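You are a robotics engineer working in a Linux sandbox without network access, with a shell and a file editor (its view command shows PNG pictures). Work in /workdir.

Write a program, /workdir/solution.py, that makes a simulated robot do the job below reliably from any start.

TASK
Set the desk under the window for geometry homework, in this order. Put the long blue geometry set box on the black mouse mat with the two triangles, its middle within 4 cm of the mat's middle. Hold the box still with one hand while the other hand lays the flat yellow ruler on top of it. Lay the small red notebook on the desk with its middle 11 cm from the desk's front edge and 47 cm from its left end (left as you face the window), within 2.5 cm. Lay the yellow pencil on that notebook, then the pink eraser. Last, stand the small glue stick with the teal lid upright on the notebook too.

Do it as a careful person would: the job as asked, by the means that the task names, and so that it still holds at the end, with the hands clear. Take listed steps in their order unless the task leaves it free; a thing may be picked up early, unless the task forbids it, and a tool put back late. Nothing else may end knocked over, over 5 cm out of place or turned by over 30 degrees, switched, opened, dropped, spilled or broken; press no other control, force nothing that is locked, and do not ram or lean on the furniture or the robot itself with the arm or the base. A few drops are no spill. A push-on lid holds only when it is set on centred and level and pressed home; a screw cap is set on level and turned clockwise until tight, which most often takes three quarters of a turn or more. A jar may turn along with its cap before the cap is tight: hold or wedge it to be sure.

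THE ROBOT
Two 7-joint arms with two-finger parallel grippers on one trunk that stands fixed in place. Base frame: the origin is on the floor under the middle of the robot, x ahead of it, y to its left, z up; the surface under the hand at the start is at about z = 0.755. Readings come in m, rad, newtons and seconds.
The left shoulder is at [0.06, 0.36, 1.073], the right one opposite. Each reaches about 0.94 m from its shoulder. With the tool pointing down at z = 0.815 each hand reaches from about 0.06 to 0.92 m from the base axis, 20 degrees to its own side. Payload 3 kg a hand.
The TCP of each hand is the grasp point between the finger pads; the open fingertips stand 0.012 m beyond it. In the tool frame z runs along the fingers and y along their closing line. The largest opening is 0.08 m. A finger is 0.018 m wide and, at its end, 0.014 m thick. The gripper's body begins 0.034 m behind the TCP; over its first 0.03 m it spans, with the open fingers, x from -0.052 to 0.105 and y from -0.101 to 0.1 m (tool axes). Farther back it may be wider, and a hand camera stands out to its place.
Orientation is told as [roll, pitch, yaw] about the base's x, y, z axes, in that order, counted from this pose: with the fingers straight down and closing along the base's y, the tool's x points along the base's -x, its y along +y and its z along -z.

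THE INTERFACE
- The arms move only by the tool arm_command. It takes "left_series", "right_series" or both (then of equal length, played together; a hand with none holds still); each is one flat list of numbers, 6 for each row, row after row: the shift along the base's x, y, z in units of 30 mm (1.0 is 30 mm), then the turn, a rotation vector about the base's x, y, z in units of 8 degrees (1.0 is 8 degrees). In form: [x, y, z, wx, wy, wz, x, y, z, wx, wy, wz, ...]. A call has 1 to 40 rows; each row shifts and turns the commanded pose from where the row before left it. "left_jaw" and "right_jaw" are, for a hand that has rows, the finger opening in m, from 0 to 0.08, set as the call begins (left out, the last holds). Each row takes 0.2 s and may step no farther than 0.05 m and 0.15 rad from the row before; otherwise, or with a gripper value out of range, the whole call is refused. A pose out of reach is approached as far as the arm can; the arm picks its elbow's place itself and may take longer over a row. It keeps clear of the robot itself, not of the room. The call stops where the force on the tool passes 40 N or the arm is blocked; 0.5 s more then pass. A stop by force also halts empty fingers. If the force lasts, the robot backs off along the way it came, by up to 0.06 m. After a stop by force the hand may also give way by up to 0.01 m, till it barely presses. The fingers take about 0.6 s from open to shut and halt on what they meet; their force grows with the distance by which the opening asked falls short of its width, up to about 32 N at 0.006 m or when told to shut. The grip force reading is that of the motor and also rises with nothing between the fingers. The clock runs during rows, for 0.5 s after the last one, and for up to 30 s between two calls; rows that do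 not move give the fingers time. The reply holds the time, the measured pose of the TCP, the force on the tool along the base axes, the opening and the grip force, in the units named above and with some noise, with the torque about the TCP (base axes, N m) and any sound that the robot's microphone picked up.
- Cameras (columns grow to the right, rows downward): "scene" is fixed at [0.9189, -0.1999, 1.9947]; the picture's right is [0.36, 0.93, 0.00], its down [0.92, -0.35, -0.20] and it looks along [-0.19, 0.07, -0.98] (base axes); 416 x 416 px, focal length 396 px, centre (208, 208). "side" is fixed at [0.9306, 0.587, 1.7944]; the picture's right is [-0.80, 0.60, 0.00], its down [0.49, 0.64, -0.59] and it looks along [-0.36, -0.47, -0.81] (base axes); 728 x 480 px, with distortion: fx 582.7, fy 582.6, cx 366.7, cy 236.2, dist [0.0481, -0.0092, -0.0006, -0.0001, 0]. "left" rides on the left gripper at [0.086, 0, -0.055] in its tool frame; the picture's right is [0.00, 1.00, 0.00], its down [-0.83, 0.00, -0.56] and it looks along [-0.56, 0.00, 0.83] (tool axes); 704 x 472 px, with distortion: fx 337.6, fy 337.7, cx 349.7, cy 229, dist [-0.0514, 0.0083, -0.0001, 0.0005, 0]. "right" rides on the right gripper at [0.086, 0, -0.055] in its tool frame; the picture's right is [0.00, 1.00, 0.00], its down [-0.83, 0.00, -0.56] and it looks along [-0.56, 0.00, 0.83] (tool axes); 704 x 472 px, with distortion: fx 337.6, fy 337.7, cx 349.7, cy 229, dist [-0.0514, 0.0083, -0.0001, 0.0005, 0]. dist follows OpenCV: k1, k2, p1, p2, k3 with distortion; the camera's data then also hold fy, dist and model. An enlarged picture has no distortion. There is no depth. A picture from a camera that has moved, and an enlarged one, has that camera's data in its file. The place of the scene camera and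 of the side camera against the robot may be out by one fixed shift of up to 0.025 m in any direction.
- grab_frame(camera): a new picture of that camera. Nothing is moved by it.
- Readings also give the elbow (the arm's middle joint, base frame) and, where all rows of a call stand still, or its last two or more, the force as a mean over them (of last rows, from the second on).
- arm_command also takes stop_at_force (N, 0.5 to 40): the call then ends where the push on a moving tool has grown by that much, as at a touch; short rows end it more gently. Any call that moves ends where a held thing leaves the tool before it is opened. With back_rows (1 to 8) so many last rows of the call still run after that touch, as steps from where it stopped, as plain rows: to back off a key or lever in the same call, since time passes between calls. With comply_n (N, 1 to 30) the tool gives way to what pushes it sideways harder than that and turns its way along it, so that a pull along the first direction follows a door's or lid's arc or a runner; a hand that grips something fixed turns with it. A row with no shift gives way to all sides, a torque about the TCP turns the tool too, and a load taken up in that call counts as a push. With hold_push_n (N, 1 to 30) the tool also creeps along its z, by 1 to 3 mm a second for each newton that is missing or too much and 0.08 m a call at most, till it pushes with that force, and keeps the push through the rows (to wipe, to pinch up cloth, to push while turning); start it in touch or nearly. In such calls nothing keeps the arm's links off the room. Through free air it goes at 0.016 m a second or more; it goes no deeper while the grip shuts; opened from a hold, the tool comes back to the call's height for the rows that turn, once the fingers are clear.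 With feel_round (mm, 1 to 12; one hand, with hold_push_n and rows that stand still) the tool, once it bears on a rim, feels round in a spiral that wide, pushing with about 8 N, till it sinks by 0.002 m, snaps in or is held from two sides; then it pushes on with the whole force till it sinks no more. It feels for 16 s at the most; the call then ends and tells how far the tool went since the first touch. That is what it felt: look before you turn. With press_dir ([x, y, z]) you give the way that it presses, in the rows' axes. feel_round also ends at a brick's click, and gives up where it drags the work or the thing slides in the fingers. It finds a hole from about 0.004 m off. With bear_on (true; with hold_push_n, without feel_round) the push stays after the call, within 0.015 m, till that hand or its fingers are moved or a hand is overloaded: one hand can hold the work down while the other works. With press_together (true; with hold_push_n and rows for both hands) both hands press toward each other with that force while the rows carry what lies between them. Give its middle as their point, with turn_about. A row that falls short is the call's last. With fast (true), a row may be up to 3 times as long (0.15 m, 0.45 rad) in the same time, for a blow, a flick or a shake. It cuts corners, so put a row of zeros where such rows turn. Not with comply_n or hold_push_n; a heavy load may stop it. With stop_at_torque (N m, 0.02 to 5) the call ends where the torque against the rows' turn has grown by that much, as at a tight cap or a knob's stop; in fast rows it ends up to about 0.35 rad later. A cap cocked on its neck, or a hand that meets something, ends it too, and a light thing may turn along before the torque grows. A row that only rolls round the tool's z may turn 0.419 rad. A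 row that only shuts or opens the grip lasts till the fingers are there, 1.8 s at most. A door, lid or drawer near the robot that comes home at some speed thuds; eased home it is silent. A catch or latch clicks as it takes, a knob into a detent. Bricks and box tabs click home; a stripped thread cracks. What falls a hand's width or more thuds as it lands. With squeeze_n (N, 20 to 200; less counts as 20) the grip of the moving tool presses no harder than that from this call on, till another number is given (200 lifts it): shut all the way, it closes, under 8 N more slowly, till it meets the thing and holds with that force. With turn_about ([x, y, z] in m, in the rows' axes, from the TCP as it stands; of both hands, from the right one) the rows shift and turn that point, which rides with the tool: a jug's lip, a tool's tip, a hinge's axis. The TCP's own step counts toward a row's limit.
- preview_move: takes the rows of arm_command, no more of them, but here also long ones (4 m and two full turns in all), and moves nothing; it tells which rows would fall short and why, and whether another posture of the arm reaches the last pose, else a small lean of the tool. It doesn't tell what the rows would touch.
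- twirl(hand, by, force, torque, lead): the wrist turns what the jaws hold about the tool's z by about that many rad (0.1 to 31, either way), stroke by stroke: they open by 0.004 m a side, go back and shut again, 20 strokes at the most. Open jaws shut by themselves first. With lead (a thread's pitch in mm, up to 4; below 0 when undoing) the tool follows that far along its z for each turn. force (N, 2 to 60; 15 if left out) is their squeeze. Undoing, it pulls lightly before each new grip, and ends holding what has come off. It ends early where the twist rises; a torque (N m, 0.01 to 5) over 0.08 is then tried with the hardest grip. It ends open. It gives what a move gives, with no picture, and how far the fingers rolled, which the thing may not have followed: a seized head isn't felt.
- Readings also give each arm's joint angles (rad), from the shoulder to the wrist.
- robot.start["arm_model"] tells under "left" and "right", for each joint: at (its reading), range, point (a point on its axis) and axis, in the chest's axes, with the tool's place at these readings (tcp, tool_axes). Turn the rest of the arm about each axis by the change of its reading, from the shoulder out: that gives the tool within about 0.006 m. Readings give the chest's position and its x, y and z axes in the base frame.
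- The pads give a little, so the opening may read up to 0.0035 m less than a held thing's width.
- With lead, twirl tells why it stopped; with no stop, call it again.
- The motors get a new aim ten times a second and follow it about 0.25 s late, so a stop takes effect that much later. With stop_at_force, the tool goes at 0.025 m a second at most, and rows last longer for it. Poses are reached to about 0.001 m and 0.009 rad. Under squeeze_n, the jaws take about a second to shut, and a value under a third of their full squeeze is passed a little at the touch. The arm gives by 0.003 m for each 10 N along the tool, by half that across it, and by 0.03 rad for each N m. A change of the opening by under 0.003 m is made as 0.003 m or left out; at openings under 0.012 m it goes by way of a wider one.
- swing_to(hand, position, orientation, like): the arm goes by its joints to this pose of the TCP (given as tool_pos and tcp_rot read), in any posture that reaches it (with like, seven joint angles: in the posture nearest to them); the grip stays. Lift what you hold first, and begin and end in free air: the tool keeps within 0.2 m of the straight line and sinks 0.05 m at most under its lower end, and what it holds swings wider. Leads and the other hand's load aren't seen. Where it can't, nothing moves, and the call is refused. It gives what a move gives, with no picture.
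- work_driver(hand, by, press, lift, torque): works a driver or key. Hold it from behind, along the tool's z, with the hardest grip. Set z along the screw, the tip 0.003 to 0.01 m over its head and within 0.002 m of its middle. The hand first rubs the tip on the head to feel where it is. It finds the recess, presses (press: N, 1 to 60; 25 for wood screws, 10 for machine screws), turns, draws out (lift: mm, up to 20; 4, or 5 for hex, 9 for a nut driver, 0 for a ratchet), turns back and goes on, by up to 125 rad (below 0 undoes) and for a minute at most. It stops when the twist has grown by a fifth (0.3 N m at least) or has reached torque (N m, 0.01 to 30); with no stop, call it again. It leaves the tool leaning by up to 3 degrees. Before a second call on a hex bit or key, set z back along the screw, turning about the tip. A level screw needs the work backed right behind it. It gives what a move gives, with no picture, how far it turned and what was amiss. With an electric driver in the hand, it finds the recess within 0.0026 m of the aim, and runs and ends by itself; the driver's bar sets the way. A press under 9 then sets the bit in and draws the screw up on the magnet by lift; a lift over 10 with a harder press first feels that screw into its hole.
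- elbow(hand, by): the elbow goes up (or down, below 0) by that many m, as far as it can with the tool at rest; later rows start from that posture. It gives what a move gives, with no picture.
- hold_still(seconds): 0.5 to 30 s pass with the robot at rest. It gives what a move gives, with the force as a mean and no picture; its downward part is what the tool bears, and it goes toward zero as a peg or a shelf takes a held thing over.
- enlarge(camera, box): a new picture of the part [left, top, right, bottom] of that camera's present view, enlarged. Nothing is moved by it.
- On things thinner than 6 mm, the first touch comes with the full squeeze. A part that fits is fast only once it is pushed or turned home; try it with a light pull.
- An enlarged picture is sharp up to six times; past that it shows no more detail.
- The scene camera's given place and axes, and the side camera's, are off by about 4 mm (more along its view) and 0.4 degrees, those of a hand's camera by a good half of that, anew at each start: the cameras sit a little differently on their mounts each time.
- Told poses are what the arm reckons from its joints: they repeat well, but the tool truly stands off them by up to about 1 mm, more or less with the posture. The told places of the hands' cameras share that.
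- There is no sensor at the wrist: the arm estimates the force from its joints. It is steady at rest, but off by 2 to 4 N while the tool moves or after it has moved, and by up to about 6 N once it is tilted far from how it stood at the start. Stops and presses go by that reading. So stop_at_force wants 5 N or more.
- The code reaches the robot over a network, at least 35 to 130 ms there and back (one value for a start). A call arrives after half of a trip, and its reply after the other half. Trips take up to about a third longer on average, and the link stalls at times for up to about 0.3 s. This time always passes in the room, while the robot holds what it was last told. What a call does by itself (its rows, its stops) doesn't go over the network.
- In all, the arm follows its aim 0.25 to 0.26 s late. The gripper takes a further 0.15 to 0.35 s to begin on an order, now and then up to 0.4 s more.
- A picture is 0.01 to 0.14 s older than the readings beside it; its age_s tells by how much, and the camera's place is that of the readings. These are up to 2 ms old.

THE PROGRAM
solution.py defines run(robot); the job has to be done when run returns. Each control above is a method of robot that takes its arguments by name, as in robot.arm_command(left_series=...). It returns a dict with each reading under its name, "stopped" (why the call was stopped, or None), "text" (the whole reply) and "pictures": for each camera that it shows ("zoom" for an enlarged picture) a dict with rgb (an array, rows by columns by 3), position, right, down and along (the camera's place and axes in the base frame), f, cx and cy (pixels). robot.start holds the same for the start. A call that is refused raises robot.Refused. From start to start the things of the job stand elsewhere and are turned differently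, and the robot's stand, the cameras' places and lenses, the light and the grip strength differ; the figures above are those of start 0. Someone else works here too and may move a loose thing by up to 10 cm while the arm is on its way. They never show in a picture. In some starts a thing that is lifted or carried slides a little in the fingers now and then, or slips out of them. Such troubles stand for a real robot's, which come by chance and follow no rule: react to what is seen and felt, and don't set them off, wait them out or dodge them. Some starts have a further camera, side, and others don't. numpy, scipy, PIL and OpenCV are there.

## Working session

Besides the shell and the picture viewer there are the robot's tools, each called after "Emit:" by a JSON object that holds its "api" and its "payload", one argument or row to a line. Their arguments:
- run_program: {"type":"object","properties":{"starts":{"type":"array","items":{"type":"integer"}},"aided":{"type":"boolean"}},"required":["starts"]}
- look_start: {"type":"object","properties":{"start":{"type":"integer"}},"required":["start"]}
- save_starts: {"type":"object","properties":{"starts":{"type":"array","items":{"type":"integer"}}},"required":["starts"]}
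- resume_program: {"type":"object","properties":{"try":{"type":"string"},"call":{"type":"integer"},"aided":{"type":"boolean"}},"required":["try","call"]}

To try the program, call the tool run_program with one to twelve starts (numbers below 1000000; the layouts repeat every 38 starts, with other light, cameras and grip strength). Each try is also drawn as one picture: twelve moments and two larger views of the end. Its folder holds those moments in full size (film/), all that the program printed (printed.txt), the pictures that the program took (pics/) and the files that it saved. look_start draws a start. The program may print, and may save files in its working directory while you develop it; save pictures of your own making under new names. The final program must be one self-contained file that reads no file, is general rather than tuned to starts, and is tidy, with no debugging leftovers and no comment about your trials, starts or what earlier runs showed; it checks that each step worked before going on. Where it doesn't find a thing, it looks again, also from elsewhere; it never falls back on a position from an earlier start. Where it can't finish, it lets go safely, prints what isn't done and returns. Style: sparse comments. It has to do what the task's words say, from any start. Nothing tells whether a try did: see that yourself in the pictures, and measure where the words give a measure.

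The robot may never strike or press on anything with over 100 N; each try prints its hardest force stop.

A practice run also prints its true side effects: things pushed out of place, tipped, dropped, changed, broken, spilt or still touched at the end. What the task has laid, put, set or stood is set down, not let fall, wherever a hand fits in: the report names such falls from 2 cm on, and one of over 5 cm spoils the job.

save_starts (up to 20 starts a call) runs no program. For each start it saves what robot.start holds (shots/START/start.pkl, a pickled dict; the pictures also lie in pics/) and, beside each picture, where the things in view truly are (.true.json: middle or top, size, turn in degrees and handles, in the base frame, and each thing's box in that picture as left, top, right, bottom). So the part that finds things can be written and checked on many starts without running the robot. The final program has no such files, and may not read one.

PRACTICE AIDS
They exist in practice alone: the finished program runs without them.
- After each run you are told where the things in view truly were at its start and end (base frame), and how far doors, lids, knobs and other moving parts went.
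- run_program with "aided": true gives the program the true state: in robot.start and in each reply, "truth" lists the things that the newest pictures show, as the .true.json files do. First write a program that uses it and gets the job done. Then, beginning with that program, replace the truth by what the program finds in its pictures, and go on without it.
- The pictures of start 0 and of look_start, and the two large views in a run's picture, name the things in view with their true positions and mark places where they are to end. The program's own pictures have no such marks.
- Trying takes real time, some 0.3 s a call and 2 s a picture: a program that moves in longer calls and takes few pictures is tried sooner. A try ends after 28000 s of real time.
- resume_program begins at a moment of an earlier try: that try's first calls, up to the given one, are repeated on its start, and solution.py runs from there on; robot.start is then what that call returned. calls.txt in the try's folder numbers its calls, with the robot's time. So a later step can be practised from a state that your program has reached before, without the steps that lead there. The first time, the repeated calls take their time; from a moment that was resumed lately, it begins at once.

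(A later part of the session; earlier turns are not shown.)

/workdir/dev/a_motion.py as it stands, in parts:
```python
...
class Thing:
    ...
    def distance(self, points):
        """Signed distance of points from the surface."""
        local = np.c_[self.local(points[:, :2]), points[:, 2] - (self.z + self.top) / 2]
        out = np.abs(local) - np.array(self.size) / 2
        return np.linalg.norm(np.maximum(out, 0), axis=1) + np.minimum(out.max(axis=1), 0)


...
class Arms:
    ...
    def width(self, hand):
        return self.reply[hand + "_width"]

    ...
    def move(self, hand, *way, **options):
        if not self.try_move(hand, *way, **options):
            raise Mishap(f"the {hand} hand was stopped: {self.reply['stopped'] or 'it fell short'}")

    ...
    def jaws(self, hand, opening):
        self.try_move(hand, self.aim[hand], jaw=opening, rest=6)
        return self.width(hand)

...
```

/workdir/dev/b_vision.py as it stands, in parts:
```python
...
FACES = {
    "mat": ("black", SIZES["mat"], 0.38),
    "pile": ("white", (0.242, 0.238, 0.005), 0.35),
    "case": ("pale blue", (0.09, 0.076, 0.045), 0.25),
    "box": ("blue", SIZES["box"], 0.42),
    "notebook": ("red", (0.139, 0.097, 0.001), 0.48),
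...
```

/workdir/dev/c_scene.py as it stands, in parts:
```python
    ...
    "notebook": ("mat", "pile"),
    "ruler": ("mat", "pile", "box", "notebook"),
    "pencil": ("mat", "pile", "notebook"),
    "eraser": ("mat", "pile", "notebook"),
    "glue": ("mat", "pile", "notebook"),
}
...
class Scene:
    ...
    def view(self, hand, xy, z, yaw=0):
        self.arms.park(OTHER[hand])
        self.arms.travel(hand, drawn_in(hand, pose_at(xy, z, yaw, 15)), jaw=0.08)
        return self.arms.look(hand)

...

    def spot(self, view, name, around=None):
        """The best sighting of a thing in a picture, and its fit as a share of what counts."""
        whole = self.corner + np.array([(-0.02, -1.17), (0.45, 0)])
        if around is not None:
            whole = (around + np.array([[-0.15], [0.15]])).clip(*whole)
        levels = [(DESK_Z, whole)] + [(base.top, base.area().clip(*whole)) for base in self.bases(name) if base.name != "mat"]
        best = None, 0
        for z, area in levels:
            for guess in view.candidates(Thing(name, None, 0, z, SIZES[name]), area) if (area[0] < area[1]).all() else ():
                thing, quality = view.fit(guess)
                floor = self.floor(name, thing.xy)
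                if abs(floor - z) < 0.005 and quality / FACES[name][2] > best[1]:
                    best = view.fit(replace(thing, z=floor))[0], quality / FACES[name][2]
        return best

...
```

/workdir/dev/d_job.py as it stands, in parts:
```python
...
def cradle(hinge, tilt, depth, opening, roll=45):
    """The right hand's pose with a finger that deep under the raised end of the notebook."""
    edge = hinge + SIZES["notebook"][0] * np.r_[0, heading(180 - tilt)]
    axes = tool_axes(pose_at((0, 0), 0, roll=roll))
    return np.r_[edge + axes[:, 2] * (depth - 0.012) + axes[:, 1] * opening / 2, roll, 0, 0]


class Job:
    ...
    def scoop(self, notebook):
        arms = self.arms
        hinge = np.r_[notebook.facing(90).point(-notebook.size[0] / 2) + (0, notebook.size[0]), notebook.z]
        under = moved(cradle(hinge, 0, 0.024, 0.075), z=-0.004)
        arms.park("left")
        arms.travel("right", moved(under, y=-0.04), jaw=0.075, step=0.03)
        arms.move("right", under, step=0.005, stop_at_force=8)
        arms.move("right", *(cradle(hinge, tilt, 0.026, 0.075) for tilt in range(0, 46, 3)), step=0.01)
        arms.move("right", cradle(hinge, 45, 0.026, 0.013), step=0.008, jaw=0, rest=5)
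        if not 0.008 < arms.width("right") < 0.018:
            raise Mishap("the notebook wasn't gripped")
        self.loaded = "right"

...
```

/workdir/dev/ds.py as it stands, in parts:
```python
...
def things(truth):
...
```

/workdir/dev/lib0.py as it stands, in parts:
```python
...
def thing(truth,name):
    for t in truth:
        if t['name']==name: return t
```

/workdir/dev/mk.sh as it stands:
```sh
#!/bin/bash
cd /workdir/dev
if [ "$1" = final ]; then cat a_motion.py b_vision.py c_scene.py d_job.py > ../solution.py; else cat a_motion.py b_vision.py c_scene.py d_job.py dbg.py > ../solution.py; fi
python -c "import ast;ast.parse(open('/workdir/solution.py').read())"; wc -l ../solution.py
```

```bash
cd /workdir/dev; cat dbg.py; cat dat.py ev.py rel.py
```

```text
import builtins, pickle, sys, time, traceback
np.set_printoptions(suppress=True, linewidth=200)
_LOG = open('log.txt', 'w'); _DATA = []; _T = {}; _J = []
_NAMES = {'box': 'geometry set box', 'mat': 'mouse mat', 'ruler': 'ruler', 'notebook': 'notebook', 'pencil': 'pencil', 'eraser': 'big pink eraser', 'glue': 'glue stick', 'case': 'earphone case', 'pile': 'workbook'}
def _log(*a): builtins.print('%6.1f' % (_J[0].arms.reply['clock'] if _J else 0), *a, file=_LOG, flush=True)
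def print(*a): _log('!!', *a); builtins.print(*a)
def _stack(): return [f.name for f in traceback.extract_stack() if not f.name.startswith(('_', '<'))]
def _truth(truth):
    for n, m in _NAMES.items():
        c = [t for t in truth or [] if t['name'] == m]
        if c:
            t = max(c, key=lambda t: t['centre'][2])
            if n in _T and (np.linalg.norm(np.subtract(t['centre'], _T[n]['centre'])) > .003 or abs(t['tilt'] - _T[n]['tilt']) > 2):
                _log('   truth', n, _T[n]['centre'], '->', t['centre'], 'yaw', t['yaw'], 'tilt', t['tilt'])
            _T[n] = t
_STEP = ['survey']
def _look(self, hand):
    r = self.robot.grab_frame(camera=hand); p = dict(r['pictures'][hand]); _truth(r.get('truth'))
    p['png'] = cv2.imencode('.png', p.pop('rgb'))[1]; st = _stack()
    tag = 'near_' + _STEP[0] if 'pick' in st else 'look_' + _STEP[0] if 'inspect' in st else 's0' if 'measure_desk' in st else 's1'
    _log('pic', len(_DATA), tag, hand)
    _DATA.append(dict(tag=tag, cam=hand, pic=p, truth=r.get('truth'), w=self.width(hand), poses={h: self.pose(h) for h in SIDE}))
    return View(r['pictures'][hand], self.width(hand))
Arms.look = _look
def _wrapm(cls, name, after=None, before=None):
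    old = getattr(cls, name)
    def _new(self, *a, **k):
        if before: before(self, *a, **k)
        r = old(self, *a, **k)
        if after: after(self, r, *a, **k)
        return r
    setattr(cls, name, _new)
def _moved(self, ok, hand, *way, **k):
    st = [s for s in _stack() if s not in ('move', 'try_move', 'shift')][-2:]; r = self.reply
    extra = '' if ok else ' STOP ' + str(r['stopped'])[:110] + ' err ' + str(np.round(self.pose(hand) - way[-1], 3).tolist())
    odd = [l for l in r['text'].split('\n') if l and not l.startswith(('left_', 'right_', 'chest', 'clock', 'left j', 'right j', 'stopped in'))]
    if odd: extra += ' ODD ' + str(odd)[:300]
    if ok and np.linalg.norm((self.pose(hand) - way[-1])[:3]) > .0025: extra += ' DRIFT ' + str(np.round(self.pose(hand) - way[-1], 4).tolist())
    extra = extra.replace('the force on the tool changed by as much as was asked', 'touch').replace('stopped in ', '')
    _log('  ', '/'.join(st), hand, np.round(self.pose(hand), 4)[:3].tolist(), np.round(self.pose(hand)[3:]).tolist(), 'F', r[hand + '_wrist_force'], 'w', r[hand + '_width'], r[hand + '_finger_force'], extra)
_wrapm(Arms, 'try_move', _moved)
def _desc(t):
    if t is None: return 'None'
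    s = f'{t.name} {np.round(t.xy, 3).tolist()} {t.yaw:.0f} z{t.z:.3f}'
    if t.name in _T:
        u = _T[t.name]; s += f" err {np.round((t.xy - u['centre'][:2]) * 1e3).tolist()} dz {(t.z - u['foot_top_z'][0]) * 1e3:.0f}"
    return s
_wrapm(Scene, 'spot', lambda s, r, v, n, *a: r[1] > .5 and _log('     spot', _desc(r[0]), 'q %.2f' % (r[1] * FACES[n][2]), 'x%.2f' % r[1]))
_wrapm(Scene, 'measure_desk', lambda s, r: _log('corner', s.corner))
_wrapm(Job, 'see_to', lambda s, r, n: _log('== done', n, r), lambda s, n: (_STEP.__setitem__(0, n), _log('== step', n)))
_wrapm(Job, 'plan_grip', lambda s, g, h, t, *a: _log('grip', g and (round(g.thing.yaw), g.offset, g.pitch, g.opening, round(float(s.room(h, g.pose(), hand_points(g.pose(), g.opening), t.name)), 3))))
_wrapm(View, 'fit', lambda s, r, t, **k: k and _log('     near', _desc(r[0]), 'q %.2f' % r[1], 'shift', np.round(t.local(r[0].xy) * 1e3, 1)))
_wrapm(Job, '__init__', lambda s, r, robot: _J.append(s))
_run = run
def run(robot):
    try: _run(robot)
    except Exception: print(traceback.format_exc()[-900:])
    finally: pickle.dump(_DATA, open('data.pkl', 'wb'))
import pickle,cv2,numpy as np,glob,sys
def load(run):
    D=pickle.load(open(glob.glob(f'/workdir/runs/{run}*/data.pkl')[0] if '/' not in run else run,'rb'))
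    for d in D: d['pic']['rgb']=cv2.imdecode(d['pic'].pop('png'),1)
    return D
def sheet(ims,tags,cols,scale,out='/workdir/dev/m.png'):
    h=max(i.shape[0] for i in ims); w=max(i.shape[1] for i in ims); P=[]
    for t,i in zip(tags,ims):
        c=np.zeros((h,w,3),np.uint8); c[:i.shape[0],:i.shape[1]]=i
        c=cv2.resize(c,None,fx=scale,fy=scale,interpolation=cv2.INTER_AREA)
        cv2.putText(c,str(t),(4,14),0,.45,(0,255,255),1); P.append(c)
    while len(P)%cols: P.append(P[0]*0)
    cv2.imwrite(out,np.vstack([np.hstack(P[i:i+cols]) for i in range(0,len(P),cols)])[...,::-1])
if __name__=='__main__':
    D=load(sys.argv[1]); tags=sys.argv[4:]
    S=[(i,d) for i,d in enumerate(D) if not tags or any(d['tag'].startswith(t) or t==str(i) for t in tags)]
    sheet([d['pic']['rgb'] for i,d in S],[f"{i} {d['tag']}" for i,d in S],int(sys.argv[2]),float(sys.argv[3]))
import sys,time
exec(open('a_motion.py').read()+open('b_vision.py').read())
import ds
from itertools import chain
def draw(v,fits):
    im=(v.rgb*255*(.6+.4*v.free[...,None])).astype(np.uint8).copy()
    for t,c in fits: cv2.polylines(im,[cv2.convexHull(v.project(face_of(t).corners()).clip(-3000,3000).astype(np.int32))],True,c,1)
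    return im
if __name__=='__main__':
  np.set_printoptions(suppress=True,precision=2,linewidth=200)
  pat=sys.argv[1]
  for name in sys.argv[2:]:
    R={}; bad=[]; t0=time.time(); rng=np.random.default_rng(0); cnt=0
    for d in chain(ds.shots() if pat=='*' else [],ds.runs(pat)):
        T=d['T']
        if name not in T or T[name].tilt or not T[name].seen or d['w']<.02 or d['tag'].startswith(('held','hold','scoop','tilt','open','lower','s0')): continue
        t=Thing(name,T[name].xy,T[name].yaw,T[name].z,SIZES[name])
        near=d['tag'].startswith('near')
        if near and name not in d['tag']: continue
        v=View(d['pic'],d['w']); vis=v.sample(v.free,v.project(v.outline(face_of(t))[0])).mean()
        if vis<(.3 if near else .85): continue
        k=T['desk']; area=(k[0]-.33,k[0]+.12,k[1]-.6,k[1]+.27)
        if t.z>.76 or name in('pile',): area=(t.xy[0]-.12,t.xy[0]+.12,t.xy[1]-.12,t.xy[1]+.12)
        if near: F=[v.fit(replace(t,xy=t.xy+rng.uniform(-.003,.003,2),yaw=t.yaw+rng.uniform(-2,2)),.3)]
        else: F=[v.fit(c) for c in v.candidates(t,np.reshape(area,(2,2)).T)]
        F.sort(key=lambda f:-f[1]); cnt+=1
        if not F: F=[(replace(t,xy=t.xy+1),0)]
        f,q=F[0]; e=t.local(f.xy); ey=wrap(f.yaw-t.yaw,90 if name in('pile','case') else 180)*(name!='glue')
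        fq=max([x[1] for x in F if np.linalg.norm(x[0].xy-t.xy)>.03],default=0)
        kind='near' if near else 'look' if d['tag'].startswith('look_'+name) else 'other'
        R.setdefault(kind,[]).append((e[0]*1e3,e[1]*1e3,ey,q,fq))
        if abs(e[0])>.014 or abs(e[1])>.008 or abs(ey)>5 or q<FACES[name][2] or fq>FACES[name][2]:
            m=np.dstack([v.maps[FACES[name][0]]*255]*3).astype(np.uint8)
            bad.append((np.vstack([draw(v,[(x[0],(255,0,255)) for x in F[1:] if x[1]>FACES[name][2]]+[(f,(0,255,0))]),m]),f"{d['run'][-7:]} {d['tag']} q{q:.2f} f{fq:.2f} e{np.linalg.norm(e)*1e3:.0f}"))
    print(name,cnt,'bad',len(bad),'sec %.2f'%((time.time()-t0)/max(cnt,1)))
    for k,r in R.items():
        r=np.array(r); print('  ',k,len(r),'err50/90/max',*np.percentile(np.abs(r[:,:3]),[50,90,100],axis=0).T.round(1),'q',np.percentile(r[:,3],[0,10,50]),'false',np.percentile(r[:,4],[50,90,100]))
    if bad: bad=bad[::max(1,len(bad)//5)][:5]; ds.sheet([b[0] for b in bad],[b[1] for b in bad],5,.45,f'bad_{name}.png')
import json,numpy as np,ds
np.set_printoptions(suppress=True,precision=3,linewidth=200)
for s in range(38):
    T={}
    for c in('left','right','scene'):
        T.update(ds.things(json.load(open(f'/workdir/shots/{s}/pics/000_{c}.true.json'))['things']))
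    k=T['desk']
    print(s,k,' '.join(f"{n[:3]} {T[n].xy[0]-k[0]:.2f},{T[n].xy[1]-k[1]:.2f},{(T[n].yaw)%180:.0f}" if n in T else n+' ?' for n in('box','ruler','pencil','eraser','mat')))
```

```bash
cd /workdir; grep -n "scoop\|lower_note\|truth notebook\|!!" runs/010_start10/log.txt | cut -c1-230 | head -40; echo; grep -n "scoop\|lower_note\|truth notebook\|!!" runs/010_start2/log.txt | cut -c1-230 | head -30; ls runs/010_start2
```

```text
101: 132.9    truth notebook [0.66, 0.318, 0.81] -> [0.668, 0.213, 0.81] yaw 0.0 tilt 0
106: 143.1    scoop/travel right [0.67, 0.1428, 0.8175] [45.0, 0.0, 0.0] F [1.1, -1.5, 1.5] w 0.0749 0.1 
107: 145.5    lay_notebook/scoop right [0.6693, 0.1823, 0.8162] [45.0, 0.0, 0.0] F [0.5, -1.2, 1.3] w 0.0749 0.0 
108: 149.4    lay_notebook/scoop right [0.669, 0.224, 0.9176] [45.0, 0.0, 0.0] F [0.7, -1.4, 0.9] w 0.0752 0.2 
109: 151.8    lay_notebook/scoop right [0.6695, 0.2025, 0.8955] [45.0, 0.0, 0.0] F [0.6, -0.9, 0.4] w 0.0257 0.1 
110: 151.8 !! Trying again: the notebook wasn't gripped.
115: 163.2    truth notebook [0.668, 0.213, 0.81] -> [0.668, 0.244, 0.81] yaw 0.0 tilt 0
124: 174.3    truth notebook [0.668, 0.244, 0.81] -> [0.668, 0.217, 0.81] yaw 0.0 tilt 0
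129: 184.8    scoop/travel right [0.6692, 0.1472, 0.8168] [45.0, 1.0, -0.0] F [0.0, -0.8, 1.7] w 0.0746 0.1 
130: 187.0    lay_notebook/scoop right [0.6695, 0.1848, 0.8159] [45.0, 1.0, -0.0] F [0.2, -0.1, 1.7] w 0.0746 0.0 
131: 190.8    lay_notebook/scoop right [0.6689, 0.2271, 0.9173] [45.0, 1.0, -0.0] F [-0.5, -2.4, 0.2] w 0.0746 0.2 
132: 193.2    lay_notebook/scoop right [0.6693, 0.2053, 0.8954] [45.0, 0.0, -0.0] F [-0.9, -0.6, 0.6] w 0.0251 0.7 
133: 193.2 !! Trying again: the notebook wasn't gripped.
138: 204.8    truth notebook [0.668, 0.217, 0.81] -> [0.667, 0.245, 0.81] yaw -1.0 tilt 0
147: 215.9    truth notebook [0.667, 0.245, 0.81] -> [0.668, 0.218, 0.81] yaw 0.0 tilt 0
152: 226.3    scoop/travel right [0.6683, 0.1459, 0.8179] [45.0, 0.0, 0.0] F [-0.1, -1.6, 1.8] w 0.0752 0.1 
153: 228.7    lay_notebook/scoop right [0.6681, 0.185, 0.8167] [45.0, 0.0, 0.0] F [-0.3, -1.2, 1.3] w 0.0752 0.2 
154: 232.5    lay_notebook/scoop right [0.6688, 0.2274, 0.9176] [45.0, 1.0, 0.0] F [-1.1, -0.6, 0.3] w 0.0752 0.0 
155: 234.9    lay_notebook/scoop right [0.6689, 0.205, 0.8956] [45.0, 0.0, 0.0] F [-0.7, 1.0, -0.2] w 0.0257 0.0 
156: 234.9 !! Trying again: the notebook wasn't gripped.
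161: 246.8    truth notebook [0.668, 0.218, 0.81] -> [0.668, 0.253, 0.81] yaw 0.0 tilt 0
170: 258.4    truth notebook [0.668, 0.253, 0.81] -> [0.667, 0.217, 0.81] yaw 0.0 tilt 0
175: 269.0    scoop/travel right [0.6656, 0.1455, 0.8179] [45.0, 0.0, 0.0] F [-0.4, 0.1, 2.0] w 0.0749 0.0  DRIFT [-0.0025, 0.0, 0.0009, -0.0228, 0.1146, 0.0]
176: 271.4    lay_notebook/scoop right [0.6683, 0.1847, 0.8176] [45.0, 0.0, 0.0] F [-0.1, -1.3, 2.5] w 0.0749 0.0 
177: 275.2    lay_notebook/scoop right [0.6686, 0.227, 0.918] [45.0, 0.0, 0.0] F [0.0, -2.0, 1.4] w 0.0749 0.0 
178: 277.6    lay_notebook/scoop right [0.6682, 0.2049, 0.8962] [45.0, 0.0, 0.0] F [0.6, -0.9, 0.6] w 0.0254 0.2 
179: 277.6 !! Trying again: the notebook wasn't gripped.
184: 289.2    truth notebook [0.667, 0.217, 0.81] -> [0.666, 0.247, 0.81] yaw -1.0 tilt 0
193: 300.4    truth notebook [0.666, 0.247, 0.81] -> [0.667, 0.217, 0.81] yaw 0.0 tilt 0
198: 310.6    scoop/travel right [0.6697, 0.1428, 0.8181] [45.0, 0.0, -0.0] F [0.4, -0.9, 1.0] w 0.0746 0.1  DRIFT [0.0006, -0.0023, 0.0011, -0.0801, 0.2292, -0.2865]
199: 313.0    lay_notebook/scoop right [0.6702, 0.1855, 0.8177] [45.0, 0.0, -0.0] F [0.0, -0.8, 0.8] w 0.0746 0.1 
200: 316.8    lay_notebook/scoop right [0.6701, 0.2272, 0.9187] [45.0, 0.0, -0.0] F [-0.7, -1.4, 2.1] w 0.0746 0.0 
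201: 319.2    lay_notebook/scoop right [0.6701, 0.2048, 0.8964] [45.0, 0.0, -0.0] F [-0.4, -1.2, 0.9] w 0.0251 0.2 
202: 319.2 !! Trying again: the notebook wasn't gripped.
207: 327.6 !! Not done: the notebook at its place, the pencil on the notebook, the eraser on the notebook, the glue stick on the notebook.

102: 135.7    truth notebook [0.66, 0.368, 0.81] -> [0.669, 0.267, 0.81] yaw 0.0 tilt 0
108: 147.0    scoop/travel right [0.6767, 0.1926, 0.8188] [45.0, 0.0, 0.0] F [1.0, -1.4, -0.1] w 0.0749 0.2  DRIFT [0.0031, 0.0012, 0.0018, -0.0228, 0.1719, 0.1146]
109: 149.4    lay_notebook/scoop right [0.6735, 0.2319, 0.8182] [45.0, 0.0, 0.0] F [1.7, -2.0, -2.4] w 0.0749 0.1 
110: 153.1    lay_notebook/scoop right [0.6738, 0.2735, 0.9183] [45.0, 0.0, 0.0] F [-0.4, -1.0, -3.7] w 0.0751 0.6 
111: 155.5    lay_notebook/scoop right [0.6735, 0.252, 0.8971] [45.0, 0.0, 0.0] F [0.1, 0.6, -1.6] w 0.0156 0.3 
112: 159.5    lower_notebook/move_loaded right [0.6464, 0.0272, 0.8739] [45.0, 0.0, 0.0] F [0.3, 0.7, -2.2] w 0.0132 17.6 
113: 161.7    lower_notebook/touch_down right [0.6467, 0.0272, 0.8586] [45.0, 0.0, 0.0] F [0.7, -0.3, -1.8] w 0.0132 17.6  STOP row 8 (right hand): touch; the commanded pose now l err [0.001, -0.001, 0.023, -0.08, 0.172, 0.115]
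114: 163.1    lay_notebook/lower_notebook right [0.646, 0.0328, 0.8626] [45.0, 0.0, 0.0] F [0.3, -3.6, -4.2] w 0.0605 0.1 
115: 166.6    lay_notebook/lower_notebook right [0.6458, 0.0282, 0.7999] [38.0, 0.0, 0.0] F [1.1, 0.0, 0.0] w 0.0799 0.0 
116: 168.6    lay_notebook/lower_notebook right [0.6458, 0.0006, 0.8002] [38.0, 0.0, 0.0] F [0.4, 0.0, -0.6] w 0.0799 0.0 
117: 170.0    lay_notebook/lower_notebook right [0.6461, -0.0095, 0.86] [38.0, 0.0, -0.0] F [0.3, -0.2, -3.3] w 0.0799 0.1 
120: 177.8    truth notebook [0.669, 0.267, 0.81] -> [0.641, 0.079, 0.762] yaw 0.0 tilt 0
130: 189.3    truth notebook [0.641, 0.079, 0.762] -> [0.642, 0.068, 0.762] yaw -1.0 tilt 0
244: 332.8 !! The desk is set.
calls.txt
data.pkl
film.png
log.txt
printed.txt
solution.py
```

View /workdir/start0/pics/000_side.png

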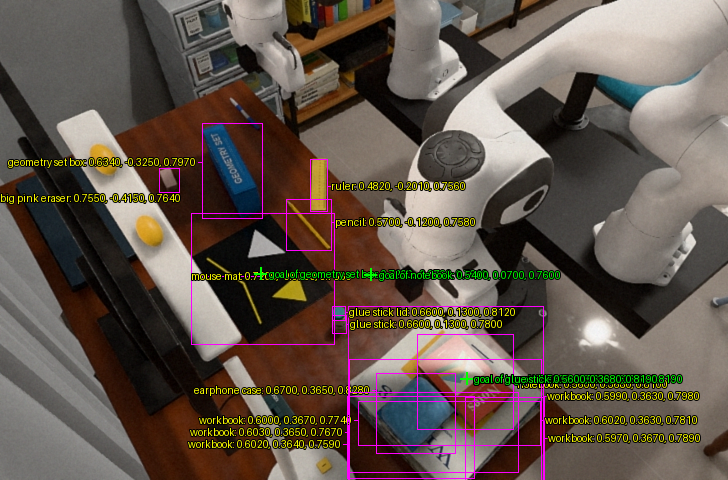

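```bash
cd /workdir/dev && python - <<'E'
import re
s=open('d_job.py').read()
s=s.replace('''        arms.move("right", cradle(hinge, 45, 0.026, 0.013), step=0.008, jaw=0, rest=5)
        if not 0.008 < arms.width("right") < 0.018:''','''        arms.move("right", cradle(hinge, 45, 0.026, 0.013), step=0.003, jaw=0)
        if not 0.008 < arms.jaws("right", 0) < 0.018:''')
open('d_job.py','w').write(s)
s=open('c_scene.py').read()
s=s.replace('''    "ruler": ("mat", "pile", "box", "notebook"),
    "pencil": ("mat", "pile", "notebook"),
    "eraser": ("mat", "pile", "notebook"),
    "glue": ("mat", "pile", "notebook"),''','''    "ruler": ("mat", "box", "notebook"),
    "pencil": ("mat", "notebook"),
    "eraser": ("mat", "notebook"),
    "glue": ("mat", "notebook"),''')
s=s.replace('''                if abs(floor - z) < 0.005 and quality / FACES[name][2] > best[1]:''','''                if abs(floor - z) < 0.005 and quality / FACES[name][2] > best[1] and not self.is_cover_print(view, thing):''')
s=s.replace('''    def spot(self, view''','''    def is_cover_print(self, view, thing):
        """True if a yellow thing would be hidden by the workbooks, whose covers have yellow stripes."""
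        if FACES[thing.name][0] != "yellow" or "pile" not in self.things:
            return False
        return self.things["pile"].distance(np.linspace([*thing.xy, thing.top], view.origin, 60)).min() < 0

    def spot(self, view''')
open('c_scene.py','w').write(s)
E
./mk.sh; grep -n "w 0.04[89]\|w 0.05" ../runs/010_start*/log.txt | grep "pick\|lay_ruler" | grep jaws | cut -c1-200
```

```text
918 ../solution.py
../runs/010_start10/log.txt:49:  42.4    pick/jaws right [0.7495, -0.5325, 0.8199] [-0.0, 0.0, 9.0] F [1.1, -0.8, 0.4] w 0.0492 13.5 
../runs/010_start10/log.txt:77:  87.0    lay_ruler/jaws left [0.779, -0.0484, 0.8314] [0.0, -15.0, -70.0] F [-0.2, 0.7, -0.5] w 0.0492 12.1 
../runs/010_start11/log.txt:46:  39.3    pick/jaws right [0.6029, -0.3102, 0.8181] [0.0, -0.0, 90.0] F [0.3, 0.1, 2.2] w 0.0494 8.4 
../runs/010_start11/log.txt:72:  81.9    lay_ruler/jaws left [0.7268, 0.0233, 0.8325] [0.0, -15.0, -90.0] F [-1.0, 0.4, 2.3] w 0.0492 11.9 
../runs/010_start2/log.txt:52:  49.3    pick/jaws right [0.8098, -0.5177, 0.8198] [-0.0, 0.0, 125.0] F [-1.2, -0.8, 2.7] w 0.0494 9.6 
../runs/010_start2/log.txt:77:  91.7    lay_ruler/jaws left [0.794, 0.0194, 0.8319] [0.0, -15.0, -85.0] F [0.4, -0.7, -1.1] w 0.0494 9.4 
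../runs/010_start5/log.txt:47:  38.4    pick/jaws right [0.5807, -0.3131, 0.8192] [0.0, 0.0, 33.0] F [-0.8, 1.3, 0.4] w 0.0492 9.9 
../runs/010_start5/log.txt:67:  60.0    pick/jaws right [0.5845, -0.309, 0.8193] [0.0, 0.0, 35.0] F [-0.8, 0.2, 0.0] w 0.0495 6.7 
../runs/010_start5/log.txt:92: 103.2    lay_ruler/jaws left [0.7719, 0.02, 0.8312] [0.0, -15.0, -90.0] F [-1.6, 0.6, 2.9] w 0.0495 7.4 
```

Emit:
{"api": "run_program", "payload": {
  "starts": [5,6,7,8,9,10],
  "aided": true
}}

```text
start 5: the program ran to its end; ended at 380 s after 163 calls; force stops 0; side effects: none; picture: runs/011_start5/film.png
truly, at the start (base frame, m): geometry set box middle [0.581, -0.314, 0.797], turned -147.0 degrees; mouse mat middle [0.77, -0.07, 0.756], turned -90.0 degrees; ruler middle [0.516, -0.017, 0.756], turned -93.0 degrees; notebook middle [0.61, 0.368, 0.81], turned 1.0 degrees; window desk top [0.79, -0.05, 0.755], turned -90.0 degrees; pencil middle [0.716, -0.291, 0.758], turned -99.0 degrees; big pink eraser middle [0.723, -0.458, 0.764], turned 159.0 degrees; glue stick middle [0.71, 0.13, 0.78], turned -90.0 degrees; earphone case middle [0.72, 0.365, 0.828], turned -85.0 degrees; workbook middle [0.649, 0.363, 0.798], turned -83.0 degrees; glue stick lid middle [0.71, 0.13, 0.812], turned -90.0 degrees; workbook middle [0.647, 0.367, 0.789], turned -84.0 degrees; workbook middle [0.652, 0.362, 0.781], turned -90.0 degrees; workbook middle [0.65, 0.366, 0.774], turned -86.0 degrees; workbook middle [0.653, 0.365, 0.767], turned -86.0 degrees; workbook middle [0.652, 0.363, 0.759], turned -83.0 degrees
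truly, at the end (base frame, m): geometry set box middle [0.772, -0.071, 0.8], turned -90.0 degrees; mouse mat middle [0.77, -0.07, 0.756], turned -90.0 degrees; ruler middle [0.772, -0.097, 0.844], turned -90.0 degrees; notebook middle [0.594, 0.067, 0.762], turned 0.0 degrees; window desk top [0.79, -0.05, 0.755], turned -90.0 degrees; pencil middle [0.565, 0.058, 0.772], turned -90.0 degrees; big pink eraser middle [0.614, 0.034, 0.777], turned 90.0 degrees; glue stick middle [0.606, 0.102, 0.794], turned -102.0 degrees; pen middle [0.55, -0.51, 0.759], turned -90.0 degrees; workbook middle [0.649, 0.362, 0.798], turned -83.0 degrees; workbook middle [0.647, 0.367, 0.789], turned -84.0 degrees; workbook middle [0.652, 0.362, 0.781], turned -90.0 degrees; workbook middle [0.65, 0.366, 0.774], turned -86.0 degrees; workbook middle [0.653, 0.365, 0.767], turned -86.0 degrees; workbook middle [0.652, 0.363, 0.759], turned -83.0 degrees; earphone case middle [0.72, 0.365, 0.828], turned -85.0 degrees
truly, parts that move: desk lamp head turns from 0 (shut) to 50 (open) degrees: 0.1 at the start, 0.1 to 0.1 on the way, 0.1 at the end; monitor power key slides from 0 (shut) to 2 (open) mm: -0 at the start, -0 to -0 on the way, -0 at the end; grey laptop lid turns from 0 (shut) to 110 (open) degrees: -0 at the start, -0 to -0 on the way, -0 at the end; desk lamp key slides from 0 (shut) to 2 (open) mm: -0 at the start, -0 to -0 on the way, -0 at the end
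Trying again: the box slipped out.
Trying again: the box has moved.
Trying again: the notebook slipped out.
Trying again: the eraser slipped out.
The desk is set.

start 6: the program ran to its end; ended at 330 s after 139 calls; force stops 0; side effects: none; picture: runs/011_start6/film.png
truly, at the start (base frame, m): geometry set box middle [0.717, -0.491, 0.797], turned -61.0 degrees; mouse mat middle [0.791, -0.036, 0.756], turned -91.0 degrees; ruler middle [0.595, 0.087, 0.756], turned 68.0 degrees; notebook middle [0.61, 0.368, 0.81], turned 1.0 degrees; window desk top [0.79, -0.05, 0.755], turned -90.0 degrees; pencil middle [0.757, -0.283, 0.758], turned 89.0 degrees; big pink eraser middle [0.532, -0.251, 0.764], turned -152.0 degrees; glue stick middle [0.71, 0.13, 0.78], turned -90.0 degrees; workbook middle [0.649, 0.363, 0.798], turned -83.0 degrees; workbook middle [0.647, 0.367, 0.789], turned -84.0 degrees; earphone case middle [0.72, 0.365, 0.828], turned -85.0 degrees; glue stick lid middle [0.71, 0.13, 0.812], turned -90.0 degrees; workbook middle [0.652, 0.362, 0.781], turned -90.0 degrees; workbook middle [0.65, 0.366, 0.774], turned -86.0 degrees; workbook middle [0.653, 0.365, 0.767], turned -86.0 degrees; workbook middle [0.652, 0.363, 0.759], turned -83.0 degrees
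truly, at the end (base frame, m): geometry set box middle [0.775, -0.031, 0.8], turned -89.0 degrees; mouse mat middle [0.791, -0.036, 0.756], turned -91.0 degrees; ruler middle [0.773, -0.053, 0.844], turned 90.0 degrees; notebook middle [0.594, 0.069, 0.762], turned 0.0 degrees; window desk top [0.79, -0.05, 0.755], turned -90.0 degrees; pencil middle [0.57, 0.082, 0.772], turned 90.0 degrees; big pink eraser middle [0.618, 0.041, 0.777], turned -89.0 degrees; glue stick middle [0.611, 0.109, 0.794], turned -110.0 degrees; pen middle [0.55, -0.51, 0.759], turned -90.0 degrees; workbook middle [0.649, 0.362, 0.798], turned -83.0 degrees; workbook middle [0.647, 0.367, 0.789], turned -84.0 degrees; workbook middle [0.652, 0.362, 0.781], turned -90.0 degrees; workbook middle [0.65, 0.366, 0.774], turned -86.0 degrees; workbook middle [0.653, 0.365, 0.767], turned -86.0 degrees; workbook middle [0.652, 0.363, 0.759], turned -83.0 degrees; earphone case middle [0.72, 0.365, 0.828], turned -85.0 degrees
truly, parts that move: desk lamp head turns from 0 (shut) to 50 (open) degrees: 0.1 at the start, 0.1 to 0.1 on the way, 0.1 at the end; monitor power key slides from 0 (shut) to 2 (open) mm: -0 at the start, -0 to -0 on the way, -0 at the end; grey laptop lid turns from 0 (shut) to 110 (open) degrees: -0 at the start, -0 to -0 on the way, -0 at the end; desk lamp key slides from 0 (shut) to 2 (open) mm: -0 at the start, -0 to -0 on the way, -0 at the end; hand fan rotor turns from 0 (shut) to 360 (open) degrees: -0 at the start, -0 to -0 on the way, -0 at the end
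The desk is set.

start 7: the program ran to its end; ended at 371 s after 143 calls; force stops 0; side effects: none; picture: runs/011_start7/film.png
truly, at the start (base frame, m): geometry set box middle [0.802, -0.387, 0.797], turned 132.0 degrees; mouse mat middle [0.82, -0.12, 0.756], turned -90.0 degrees; ruler middle [0.605, 0.007, 0.756], turned -59.0 degrees; notebook middle [0.66, 0.318, 0.81], turned 1.0 degrees; window desk top [0.84, -0.1, 0.755], turned -90.0 degrees; pencil middle [0.67, -0.17, 0.758], turned -90.0 degrees; big pink eraser middle [0.658, -0.547, 0.764], turned -30.0 degrees; glue stick middle [0.76, 0.08, 0.78], turned -90.0 degrees; workbook middle [0.699, 0.313, 0.798], turned -83.0 degrees; workbook middle [0.697, 0.317, 0.789], turned -84.0 degrees; workbook middle [0.702, 0.313, 0.781], turned -90.0 degrees; earphone case middle [0.77, 0.315, 0.828], turned -85.0 degrees; workbook middle [0.7, 0.317, 0.774], turned -86.0 degrees; workbook middle [0.703, 0.315, 0.767], turned -86.0 degrees; workbook middle [0.702, 0.314, 0.759], turned -83.0 degrees; glue stick lid middle [0.76, 0.08, 0.812], turned -90.0 degrees
truly, at the end (base frame, m): geometry set box middle [0.8, -0.123, 0.8], turned 107.0 degrees; mouse mat middle [0.82, -0.12, 0.756], turned -90.0 degrees; ruler middle [0.805, -0.149, 0.844], turned -74.0 degrees; notebook middle [0.641, 0.021, 0.762], turned 1.0 degrees; window desk top [0.84, -0.1, 0.755], turned -90.0 degrees; pencil middle [0.618, 0.013, 0.772], turned -88.0 degrees; big pink eraser middle [0.665, 0.026, 0.777], turned -88.0 degrees; glue stick middle [0.639, 0.07, 0.794], turned -63.0 degrees; pen middle [0.6, -0.56, 0.759], turned -90.0 degrees
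truly, parts that move: desk lamp head turns from 0 (shut) to 50 (open) degrees: 0.1 at the start, 0.1 to 0.1 on the way, 0.1 at the end; monitor power key slides from 0 (shut) to 2 (open) mm: -0 at the start, -0 to -0 on the way, -0 at the end; grey laptop lid turns from 0 (shut) to 110 (open) degrees: -0 at the start, -0 to -0 on the way, -0 at the end; desk lamp key slides from 0 (shut) to 2 (open) mm: -0 at the start, -0 to -0 on the way, -0 at the end; hand fan rotor turns from 0 (shut) to 360 (open) degrees: -0 at the start, -0 to -0 on the way, -0 at the end
Trying again: the box has moved.
The desk is set.

start 8: the program ran to its end; ended at 118 s after 68 calls; force stops 0; side effects: none; picture: runs/011_start8/film.png
truly, at the start (base frame, m): geometry set box middle [0.788, -0.423, 0.797], turned -125.0 degrees; mouse mat middle [0.82, -0.07, 0.756], turned -90.0 degrees; ruler middle [0.579, -0.059, 0.756], turned -107.0 degrees; notebook middle [0.66, 0.368, 0.81], turned 1.0 degrees; window desk top [0.84, -0.05, 0.755], turned -90.0 degrees; pencil middle [0.659, -0.182, 0.758], turned -98.0 degrees; big pink eraser middle [0.751, -0.263, 0.764], turned 161.0 degrees; glue stick middle [0.76, 0.13, 0.78], turned -90.0 degrees; workbook middle [0.699, 0.363, 0.798], turned -83.0 degrees; workbook middle [0.697, 0.367, 0.789], turned -84.0 degrees; workbook middle [0.702, 0.362, 0.781], turned -90.0 degrees; earphone case middle [0.77, 0.365, 0.828], turned -85.0 degrees; workbook middle [0.7, 0.366, 0.774], turned -86.0 degrees; glue stick lid middle [0.76, 0.13, 0.812], turned -90.0 degrees; workbook middle [0.703, 0.365, 0.767], turned -86.0 degrees; workbook middle [0.702, 0.363, 0.759], turned -83.0 degrees
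truly, at the end (base frame, m): geometry set box middle [0.8, -0.075, 0.8], turned -85.0 degrees; mouse mat middle [0.82, -0.07, 0.756], turned -90.0 degrees; ruler middle [0.629, -0.187, 0.756], turned -97.0 degrees; notebook middle [0.66, 0.368, 0.81], turned 1.0 degrees; window desk top [0.84, -0.05, 0.755], turned -90.0 degrees; pencil middle [0.66, -0.182, 0.758], turned -98.0 degrees; big pink eraser middle [0.751, -0.263, 0.764], turned 161.0 degrees; glue stick middle [0.76, 0.13, 0.78], turned -90.0 degrees; pen middle [0.6, -0.51, 0.759], turned -90.0 degrees; workbook middle [0.699, 0.363, 0.798], turned -83.0 degrees; workbook middle [0.697, 0.367, 0.789], turned -84.0 degrees
truly, parts that move: desk lamp head turns from 0 (shut) to 50 (open) degrees: 0.1 at the start, 0.1 to 0.1 on the way, 0.1 at the end; monitor power key slides from 0 (shut) to 2 (open) mm: -0 at the start, -0 to -0 on the way, -0 at the end; grey laptop lid turns from 0 (shut) to 110 (open) degrees: -0 at the start, -0 to -0 on the way, -0 at the end; desk lamp key slides from 0 (shut) to 2 (open) mm: -0 at the start, -0 to -0 on the way, -0 at the end
Trying again: the box has moved.
Trying again: the ruler couldn't be carried on.
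Trying again: there is no room to grip the ruler.
Trying again: there is no room to grip the ruler.
Trying again: there is no room to grip the ruler.
Trying again: there is no room to grip the ruler.
Trying again: there is no room to grip the ruler.
Trying again: there is no room to grip the ruler.
Trying again: there is no room to grip the ruler.
Trying again: there is no room to grip the ruler.
Trying again: there is no room to grip the ruler.
Not done: the ruler on the box, the notebook at its place, the pencil on the notebook, the eraser on the notebook, the glue stick on the notebook.

start 9: the program ran to its end; ended at 365 s after 157 calls; force stops 0; side effects: none; picture: runs/011_start9/film.png
truly, at the start (base frame, m): geometry set box middle [0.693, -0.349, 0.797], turned -161.0 degrees; mouse mat middle [0.77, -0.12, 0.756], turned -90.0 degrees; ruler middle [0.538, -0.125, 0.756], turned -121.0 degrees; notebook middle [0.61, 0.318, 0.81], turned 1.0 degrees; window desk top [0.79, -0.1, 0.755], turned -90.0 degrees; pencil middle [0.62, -0.17, 0.758], turned -90.0 degrees; big pink eraser middle [0.692, -0.52, 0.764], turned 51.0 degrees; glue stick middle [0.71, 0.08, 0.78], turned -90.0 degrees; glue stick lid middle [0.71, 0.08, 0.812], turned -90.0 degrees; workbook middle [0.649, 0.313, 0.798], turned -83.0 degrees; earphone case middle [0.72, 0.315, 0.828], turned -85.0 degrees; workbook middle [0.647, 0.317, 0.789], turned -84.0 degrees; workbook middle [0.652, 0.313, 0.781], turned -90.0 degrees; workbook middle [0.65, 0.317, 0.774], turned -86.0 degrees; workbook middle [0.653, 0.315, 0.767], turned -86.0 degrees; workbook middle [0.652, 0.314, 0.759], turned -83.0 degrees
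truly, at the end (base frame, m): geometry set box middle [0.77, -0.12, 0.8], turned -89.0 degrees; mouse mat middle [0.77, -0.12, 0.756], turned -90.0 degrees; ruler middle [0.77, -0.145, 0.844], turned -89.0 degrees; notebook middle [0.567, 0.003, 0.762], turned 17.0 degrees; window desk top [0.79, -0.1, 0.755], turned -90.0 degrees; pencil middle [0.541, -0.01, 0.772], turned -73.0 degrees; big pink eraser middle [0.598, -0.017, 0.777], turned 107.0 degrees; glue stick middle [0.569, 0.038, 0.794], turned -109.0 degrees; pen middle [0.55, -0.56, 0.759], turned -90.0 degrees; workbook middle [0.649, 0.313, 0.798], turned -83.0 degrees; workbook middle [0.647, 0.317, 0.789], turned -84.0 degrees; workbook middle [0.652, 0.312, 0.781], turned -90.0 degrees; workbook middle [0.65, 0.316, 0.774], turned -86.0 degrees; workbook middle [0.653, 0.315, 0.767], turned -86.0 degrees; workbook middle [0.652, 0.314, 0.759], turned -83.0 degrees
truly, parts that move: desk lamp head turns from 0 (shut) to 50 (open) degrees: 0.1 at the start, 0.1 to 0.1 on the way, 0.1 at the end; monitor power key slides from 0 (shut) to 2 (open) mm: -0 at the start, -0 to -0 on the way, -0 at the end; grey laptop lid turns from 0 (shut) to 110 (open) degrees: -0 at the start, -0 to -0 on the way, -0 at the end; desk lamp key slides from 0 (shut) to 2 (open) mm: -0 at the start, -0 to -0 on the way, -0 at the end
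Trying again: the glue has moved.
Trying again: there is no room to slide the notebook.
Trying again: there is no room to slide the notebook.
Trying again: there is no room to slide the notebook.
Trying again: there is no room to slide the notebook.
Trying again: there is no room to slide the notebook.
Trying again: there is no room to slide the notebook.
Trying again: there is no room to slide the notebook.
Trying again: there is no room to slide the notebook.
Trying again: there is no room to slide the notebook.
Trying again: there is no room to slide the notebook.
Not done: the notebook at its place, the pencil on the notebook, the eraser on the notebook, the glue stick on the notebook.

start 10: the program ran to its end; ended at 358 s after 138 calls; force stops 0; side effects: none; picture: runs/011_start10/film.png
truly, at the start (base frame, m): geometry set box middle [0.747, -0.53, 0.797], turned -171.0 degrees; mouse mat middle [0.82, -0.12, 0.756], turned -90.0 degrees; ruler middle [0.601, -0.128, 0.756], turned -90.0 degrees; notebook middle [0.66, 0.318, 0.81], turned 1.0 degrees; window desk top [0.84, -0.1, 0.755], turned -90.0 degrees; pencil middle [0.645, -0.185, 0.758], turned -93.0 degrees; big pink eraser middle [0.588, -0.383, 0.764], turned -103.0 degrees; glue stick middle [0.76, 0.08, 0.78], turned -90.0 degrees; workbook middle [0.699, 0.313, 0.798], turned -83.0 degrees; earphone case middle [0.77, 0.315, 0.828], turned -85.0 degrees; workbook middle [0.697, 0.317, 0.789], turned -84.0 degrees; workbook middle [0.702, 0.312, 0.781], turned -90.0 degrees; workbook middle [0.7, 0.316, 0.774], turned -86.0 degrees; glue stick lid middle [0.76, 0.08, 0.812], turned -90.0 degrees; workbook middle [0.703, 0.315, 0.767], turned -86.0 degrees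; workbook middle [0.702, 0.313, 0.759], turned -83.0 degrees
truly, at the end (base frame, m): geometry set box middle [0.812, -0.132, 0.8], turned -70.0 degrees; mouse mat middle [0.82, -0.12, 0.756], turned -90.0 degrees; ruler middle [0.82, -0.157, 0.844], turned -70.0 degrees; notebook middle [0.646, 0.016, 0.762], turned 0.0 degrees; window desk top [0.84, -0.1, 0.755], turned -90.0 degrees; pencil middle [0.619, 0.016, 0.772], turned -90.0 degrees; big pink eraser middle [0.669, 0.014, 0.777], turned -89.0 degrees; glue stick middle [0.66, 0.061, 0.794], turned -104.0 degrees; pen middle [0.6, -0.56, 0.759], turned -90.0 degrees
truly, parts that move: desk lamp head turns from 0 (shut) to 50 (open) degrees: 0.1 at the start, 0.1 to 0.1 on the way, 0.1 at the end; monitor power key slides from 0 (shut) to 2 (open) mm: -0 at the start, -0 to -0 on the way, -0 at the end; grey laptop lid turns from 0 (shut) to 110 (open) degrees: -0 at the start, -0 to -0 on the way, -0 at the end; desk lamp key slides from 0 (shut) to 2 (open) mm: -0 at the start, -0 to -0 on the way, -0 at the end; hand fan rotor turns from 0 (shut) to 360 (open) degrees: -0 at the start, -0 to -0 on the way, -0 at the end
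The desk is set.
```

```bash
cd /workdir; ls runs | tail -8; grep -v "spot\|pic " runs/011_start8/log.txt | sed -n '18,60p' | cut -c1-300
```

```text
010_start2
010_start5
011_start10
011_start5
011_start6
011_start7
011_start8
011_start9
  33.0 !! Trying again: the box has moved.
  35.2    let_go/jaws right [0.788, -0.4224, 0.8809] [-0.0, 0.0, 55.0] F [-3.0, 0.0, 0.7] w 0.0801 0.1 
  36.4    see_to/let_go right [0.7882, -0.4229, 0.9312] [-0.0, 0.0, 55.0] F [-2.7, 0.3, -0.8] w 0.0801 0.1 
  39.1    view/travel right [0.7636, -0.4218, 1.0406] [0.0, 15.0, 0.0] F [-0.4, 1.0, -1.8] w 0.0801 0.1 
  39.1    truth box [0.733, -0.433, 0.797] -> [0.707, -0.437, 0.797] yaw -123.0 tilt 0
  40.9    view/travel right [0.6964, -0.4361, 1.0404] [0.0, 15.0, 0.0] F [-2.6, 0.7, 0.4] w 0.0801 0.1 
  40.9 grip (56, 0, 0, 0.08, 0.202)
  44.2    pick/travel right [0.7074, -0.4366, 0.8806] [0.0, -0.0, 56.0] F [-1.4, -0.5, -0.1] w 0.0801 0.0 
  44.2      near box [0.704, -0.439] 56 z0.755 err [-3.0, -2.0] dz 0 q 0.79 shift [-4.3  0.9]
  44.2      near box [0.704, -0.44] 56 z0.755 err [-3.0, -3.0] dz 0 q 0.80 shift [-0.7  0. ]
  49.3    pick/touch_down right [0.7064, -0.4364, 0.8199] [0.0, -0.0, 56.0] F [-1.4, -0.9, 0.6] w 0.0801 0.0 
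  52.5    pick/jaws right [0.7064, -0.4363, 0.82] [0.0, -0.0, 56.0] F [-2.7, -0.7, 1.0] w 0.0493 12.1 
  58.4    carry/move_loaded right [0.8002, -0.0734, 0.8533] [0.0, -0.0, 95.0] F [-2.3, 0.6, -3.4] w 0.0493 11.9 
  61.8    set_down/touch_down right [0.8003, -0.074, 0.8231] [0.0, -0.0, 95.0] F [-0.1, 0.7, -1.7] w 0.049 11.8  STOP row 13 (right hand): touch; the commanded pose now  err [0.0, -0.001, 0.005, 0.0, -0.115, 0.111]
  64.2    release/jaws right [0.8003, -0.0741, 0.8231] [0.0, -0.0, 95.0] F [-0.1, 0.5, 0.1] w 0.0651 0.0 
  65.3    set_down/release right [0.8006, -0.074, 0.8785] [0.0, -0.0, 95.0] F [-0.2, 1.2, 1.4] w 0.0651 0.0 
  69.3    view/travel right [0.7201, -0.1013, 1.0439] [-0.0, 15.0, 0.0] F [-0.2, -0.1, 0.4] w 0.0801 0.1 
  69.3    truth box [0.707, -0.437, 0.797] -> [0.8, -0.075, 0.8] yaw -85.0 tilt 0
  69.3 == done box True
  69.3 == step ruler
  71.6    view/travel right [0.5704, -0.0605, 0.9707] [0.0, 15.0, 0.0] F [-1.5, -1.1, -0.3] w 0.0801 0.0 
  71.6 grip (73, 0.025, 0, 0.052, 0.04)
  76.7    pick/travel right [0.5713, -0.0843, 0.7999] [-0.0, -0.0, 73.0] F [-0.7, 0.2, -1.1] w 0.0522 0.0 
  76.7      near ruler [0.579, -0.059] 73 z0.755 err [0.0, -0.0] dz 0 q 0.87 shift [ 0.5 -0.1]
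  76.7      near ruler [0.58, -0.059] 73 z0.755 err [1.0, -0.0] dz 0 q 0.86 shift [ 0.1 -0.3]
  80.3    pick/touch_down right [0.5712, -0.0843, 0.7674] [0.0, 0.0, 73.0] F [-1.0, -1.2, -0.3] w 0.0522 0.0  STOP row 13 (right hand): touch; the commanded pose now  err [-0.001, -0.001, 0.005, 0.0, 0.0, -0.054]
  83.3    pick/jaws right [0.5711, -0.0842, 0.7674] [0.0, 0.0, 73.0] F [-1.1, -1.1, -0.3] w 0.0333 17.8 
  85.5    carry/move_loaded right [0.6423, -0.2407, 0.8075] [0.0, 0.0, 95.0] F [-1.0, 1.0, -0.5] w 0.0234 0.1  STOP row 8 (right hand): the held thing left the tool; the commanded pose is now the measured one err [-0.0, -0.0, 0.0, 0.172, 0.0, -0.065]
  85.5 !! Trying again: the ruler couldn't be carried on.
  89.0    let_go/touch_down right [0.6429, -0.2407, 0.7741] [0.0, 0.0, 95.0] F [-0.5, -0.1, 0.6] w 0.0 30.4  STOP row 14 (right hand): touch; the commanded pose now  err [0.0, -0.0, 0.012, 0.172, 0.0, -0.065]
  91.3    let_go/jaws right [0.6424, -0.2407, 0.7742] [0.0, 0.0, 95.0] F [-0.8, 0.2, 0.5] w 0.0199 0.1 
  93.5    see_to/let_go right [0.6416, -0.2409, 0.9303] [0.0, -0.0, 94.0] F [-0.2, -0.6, -0.9] w 0.0199 0.0 
  98.1    view/travel right [0.5684, -0.0598, 0.971] [0.0, 15.0, -0.0] F [-1.4, -0.9, -0.6] w 0.0801 0.1 
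  98.1    truth ruler [0.579, -0.059, 0.756] -> [0.629, -0.187, 0.756] yaw -97.0 tilt 0
 100.0    view/travel right [0.6171, -0.1881, 0.9707] [0.0, 15.0, -0.0] F [0.2, -0.1, 1.5] w 0.0801 0.0 
 100.0 grip None
 100.0 !! Trying again: there is no room to grip the ruler.
 101.8    view/travel right [0.6191, -0.188, 0.9708] [0.0, 15.0, -0.0] F [-0.3, 0.1, 1.5] w 0.0801 0.1 
 101.8 grip None
 101.8 !! Trying again: there is no room to grip the ruler.
 103.7    view/travel right [0.6191, -0.1879, 0.9708] [0.0, 15.0, -0.0] F [-0.3, 0.1, 1.5] w 0.0801 0.1 
 103.7 grip None
 103.7 !! Trying again: there is no room to grip the ruler.
```

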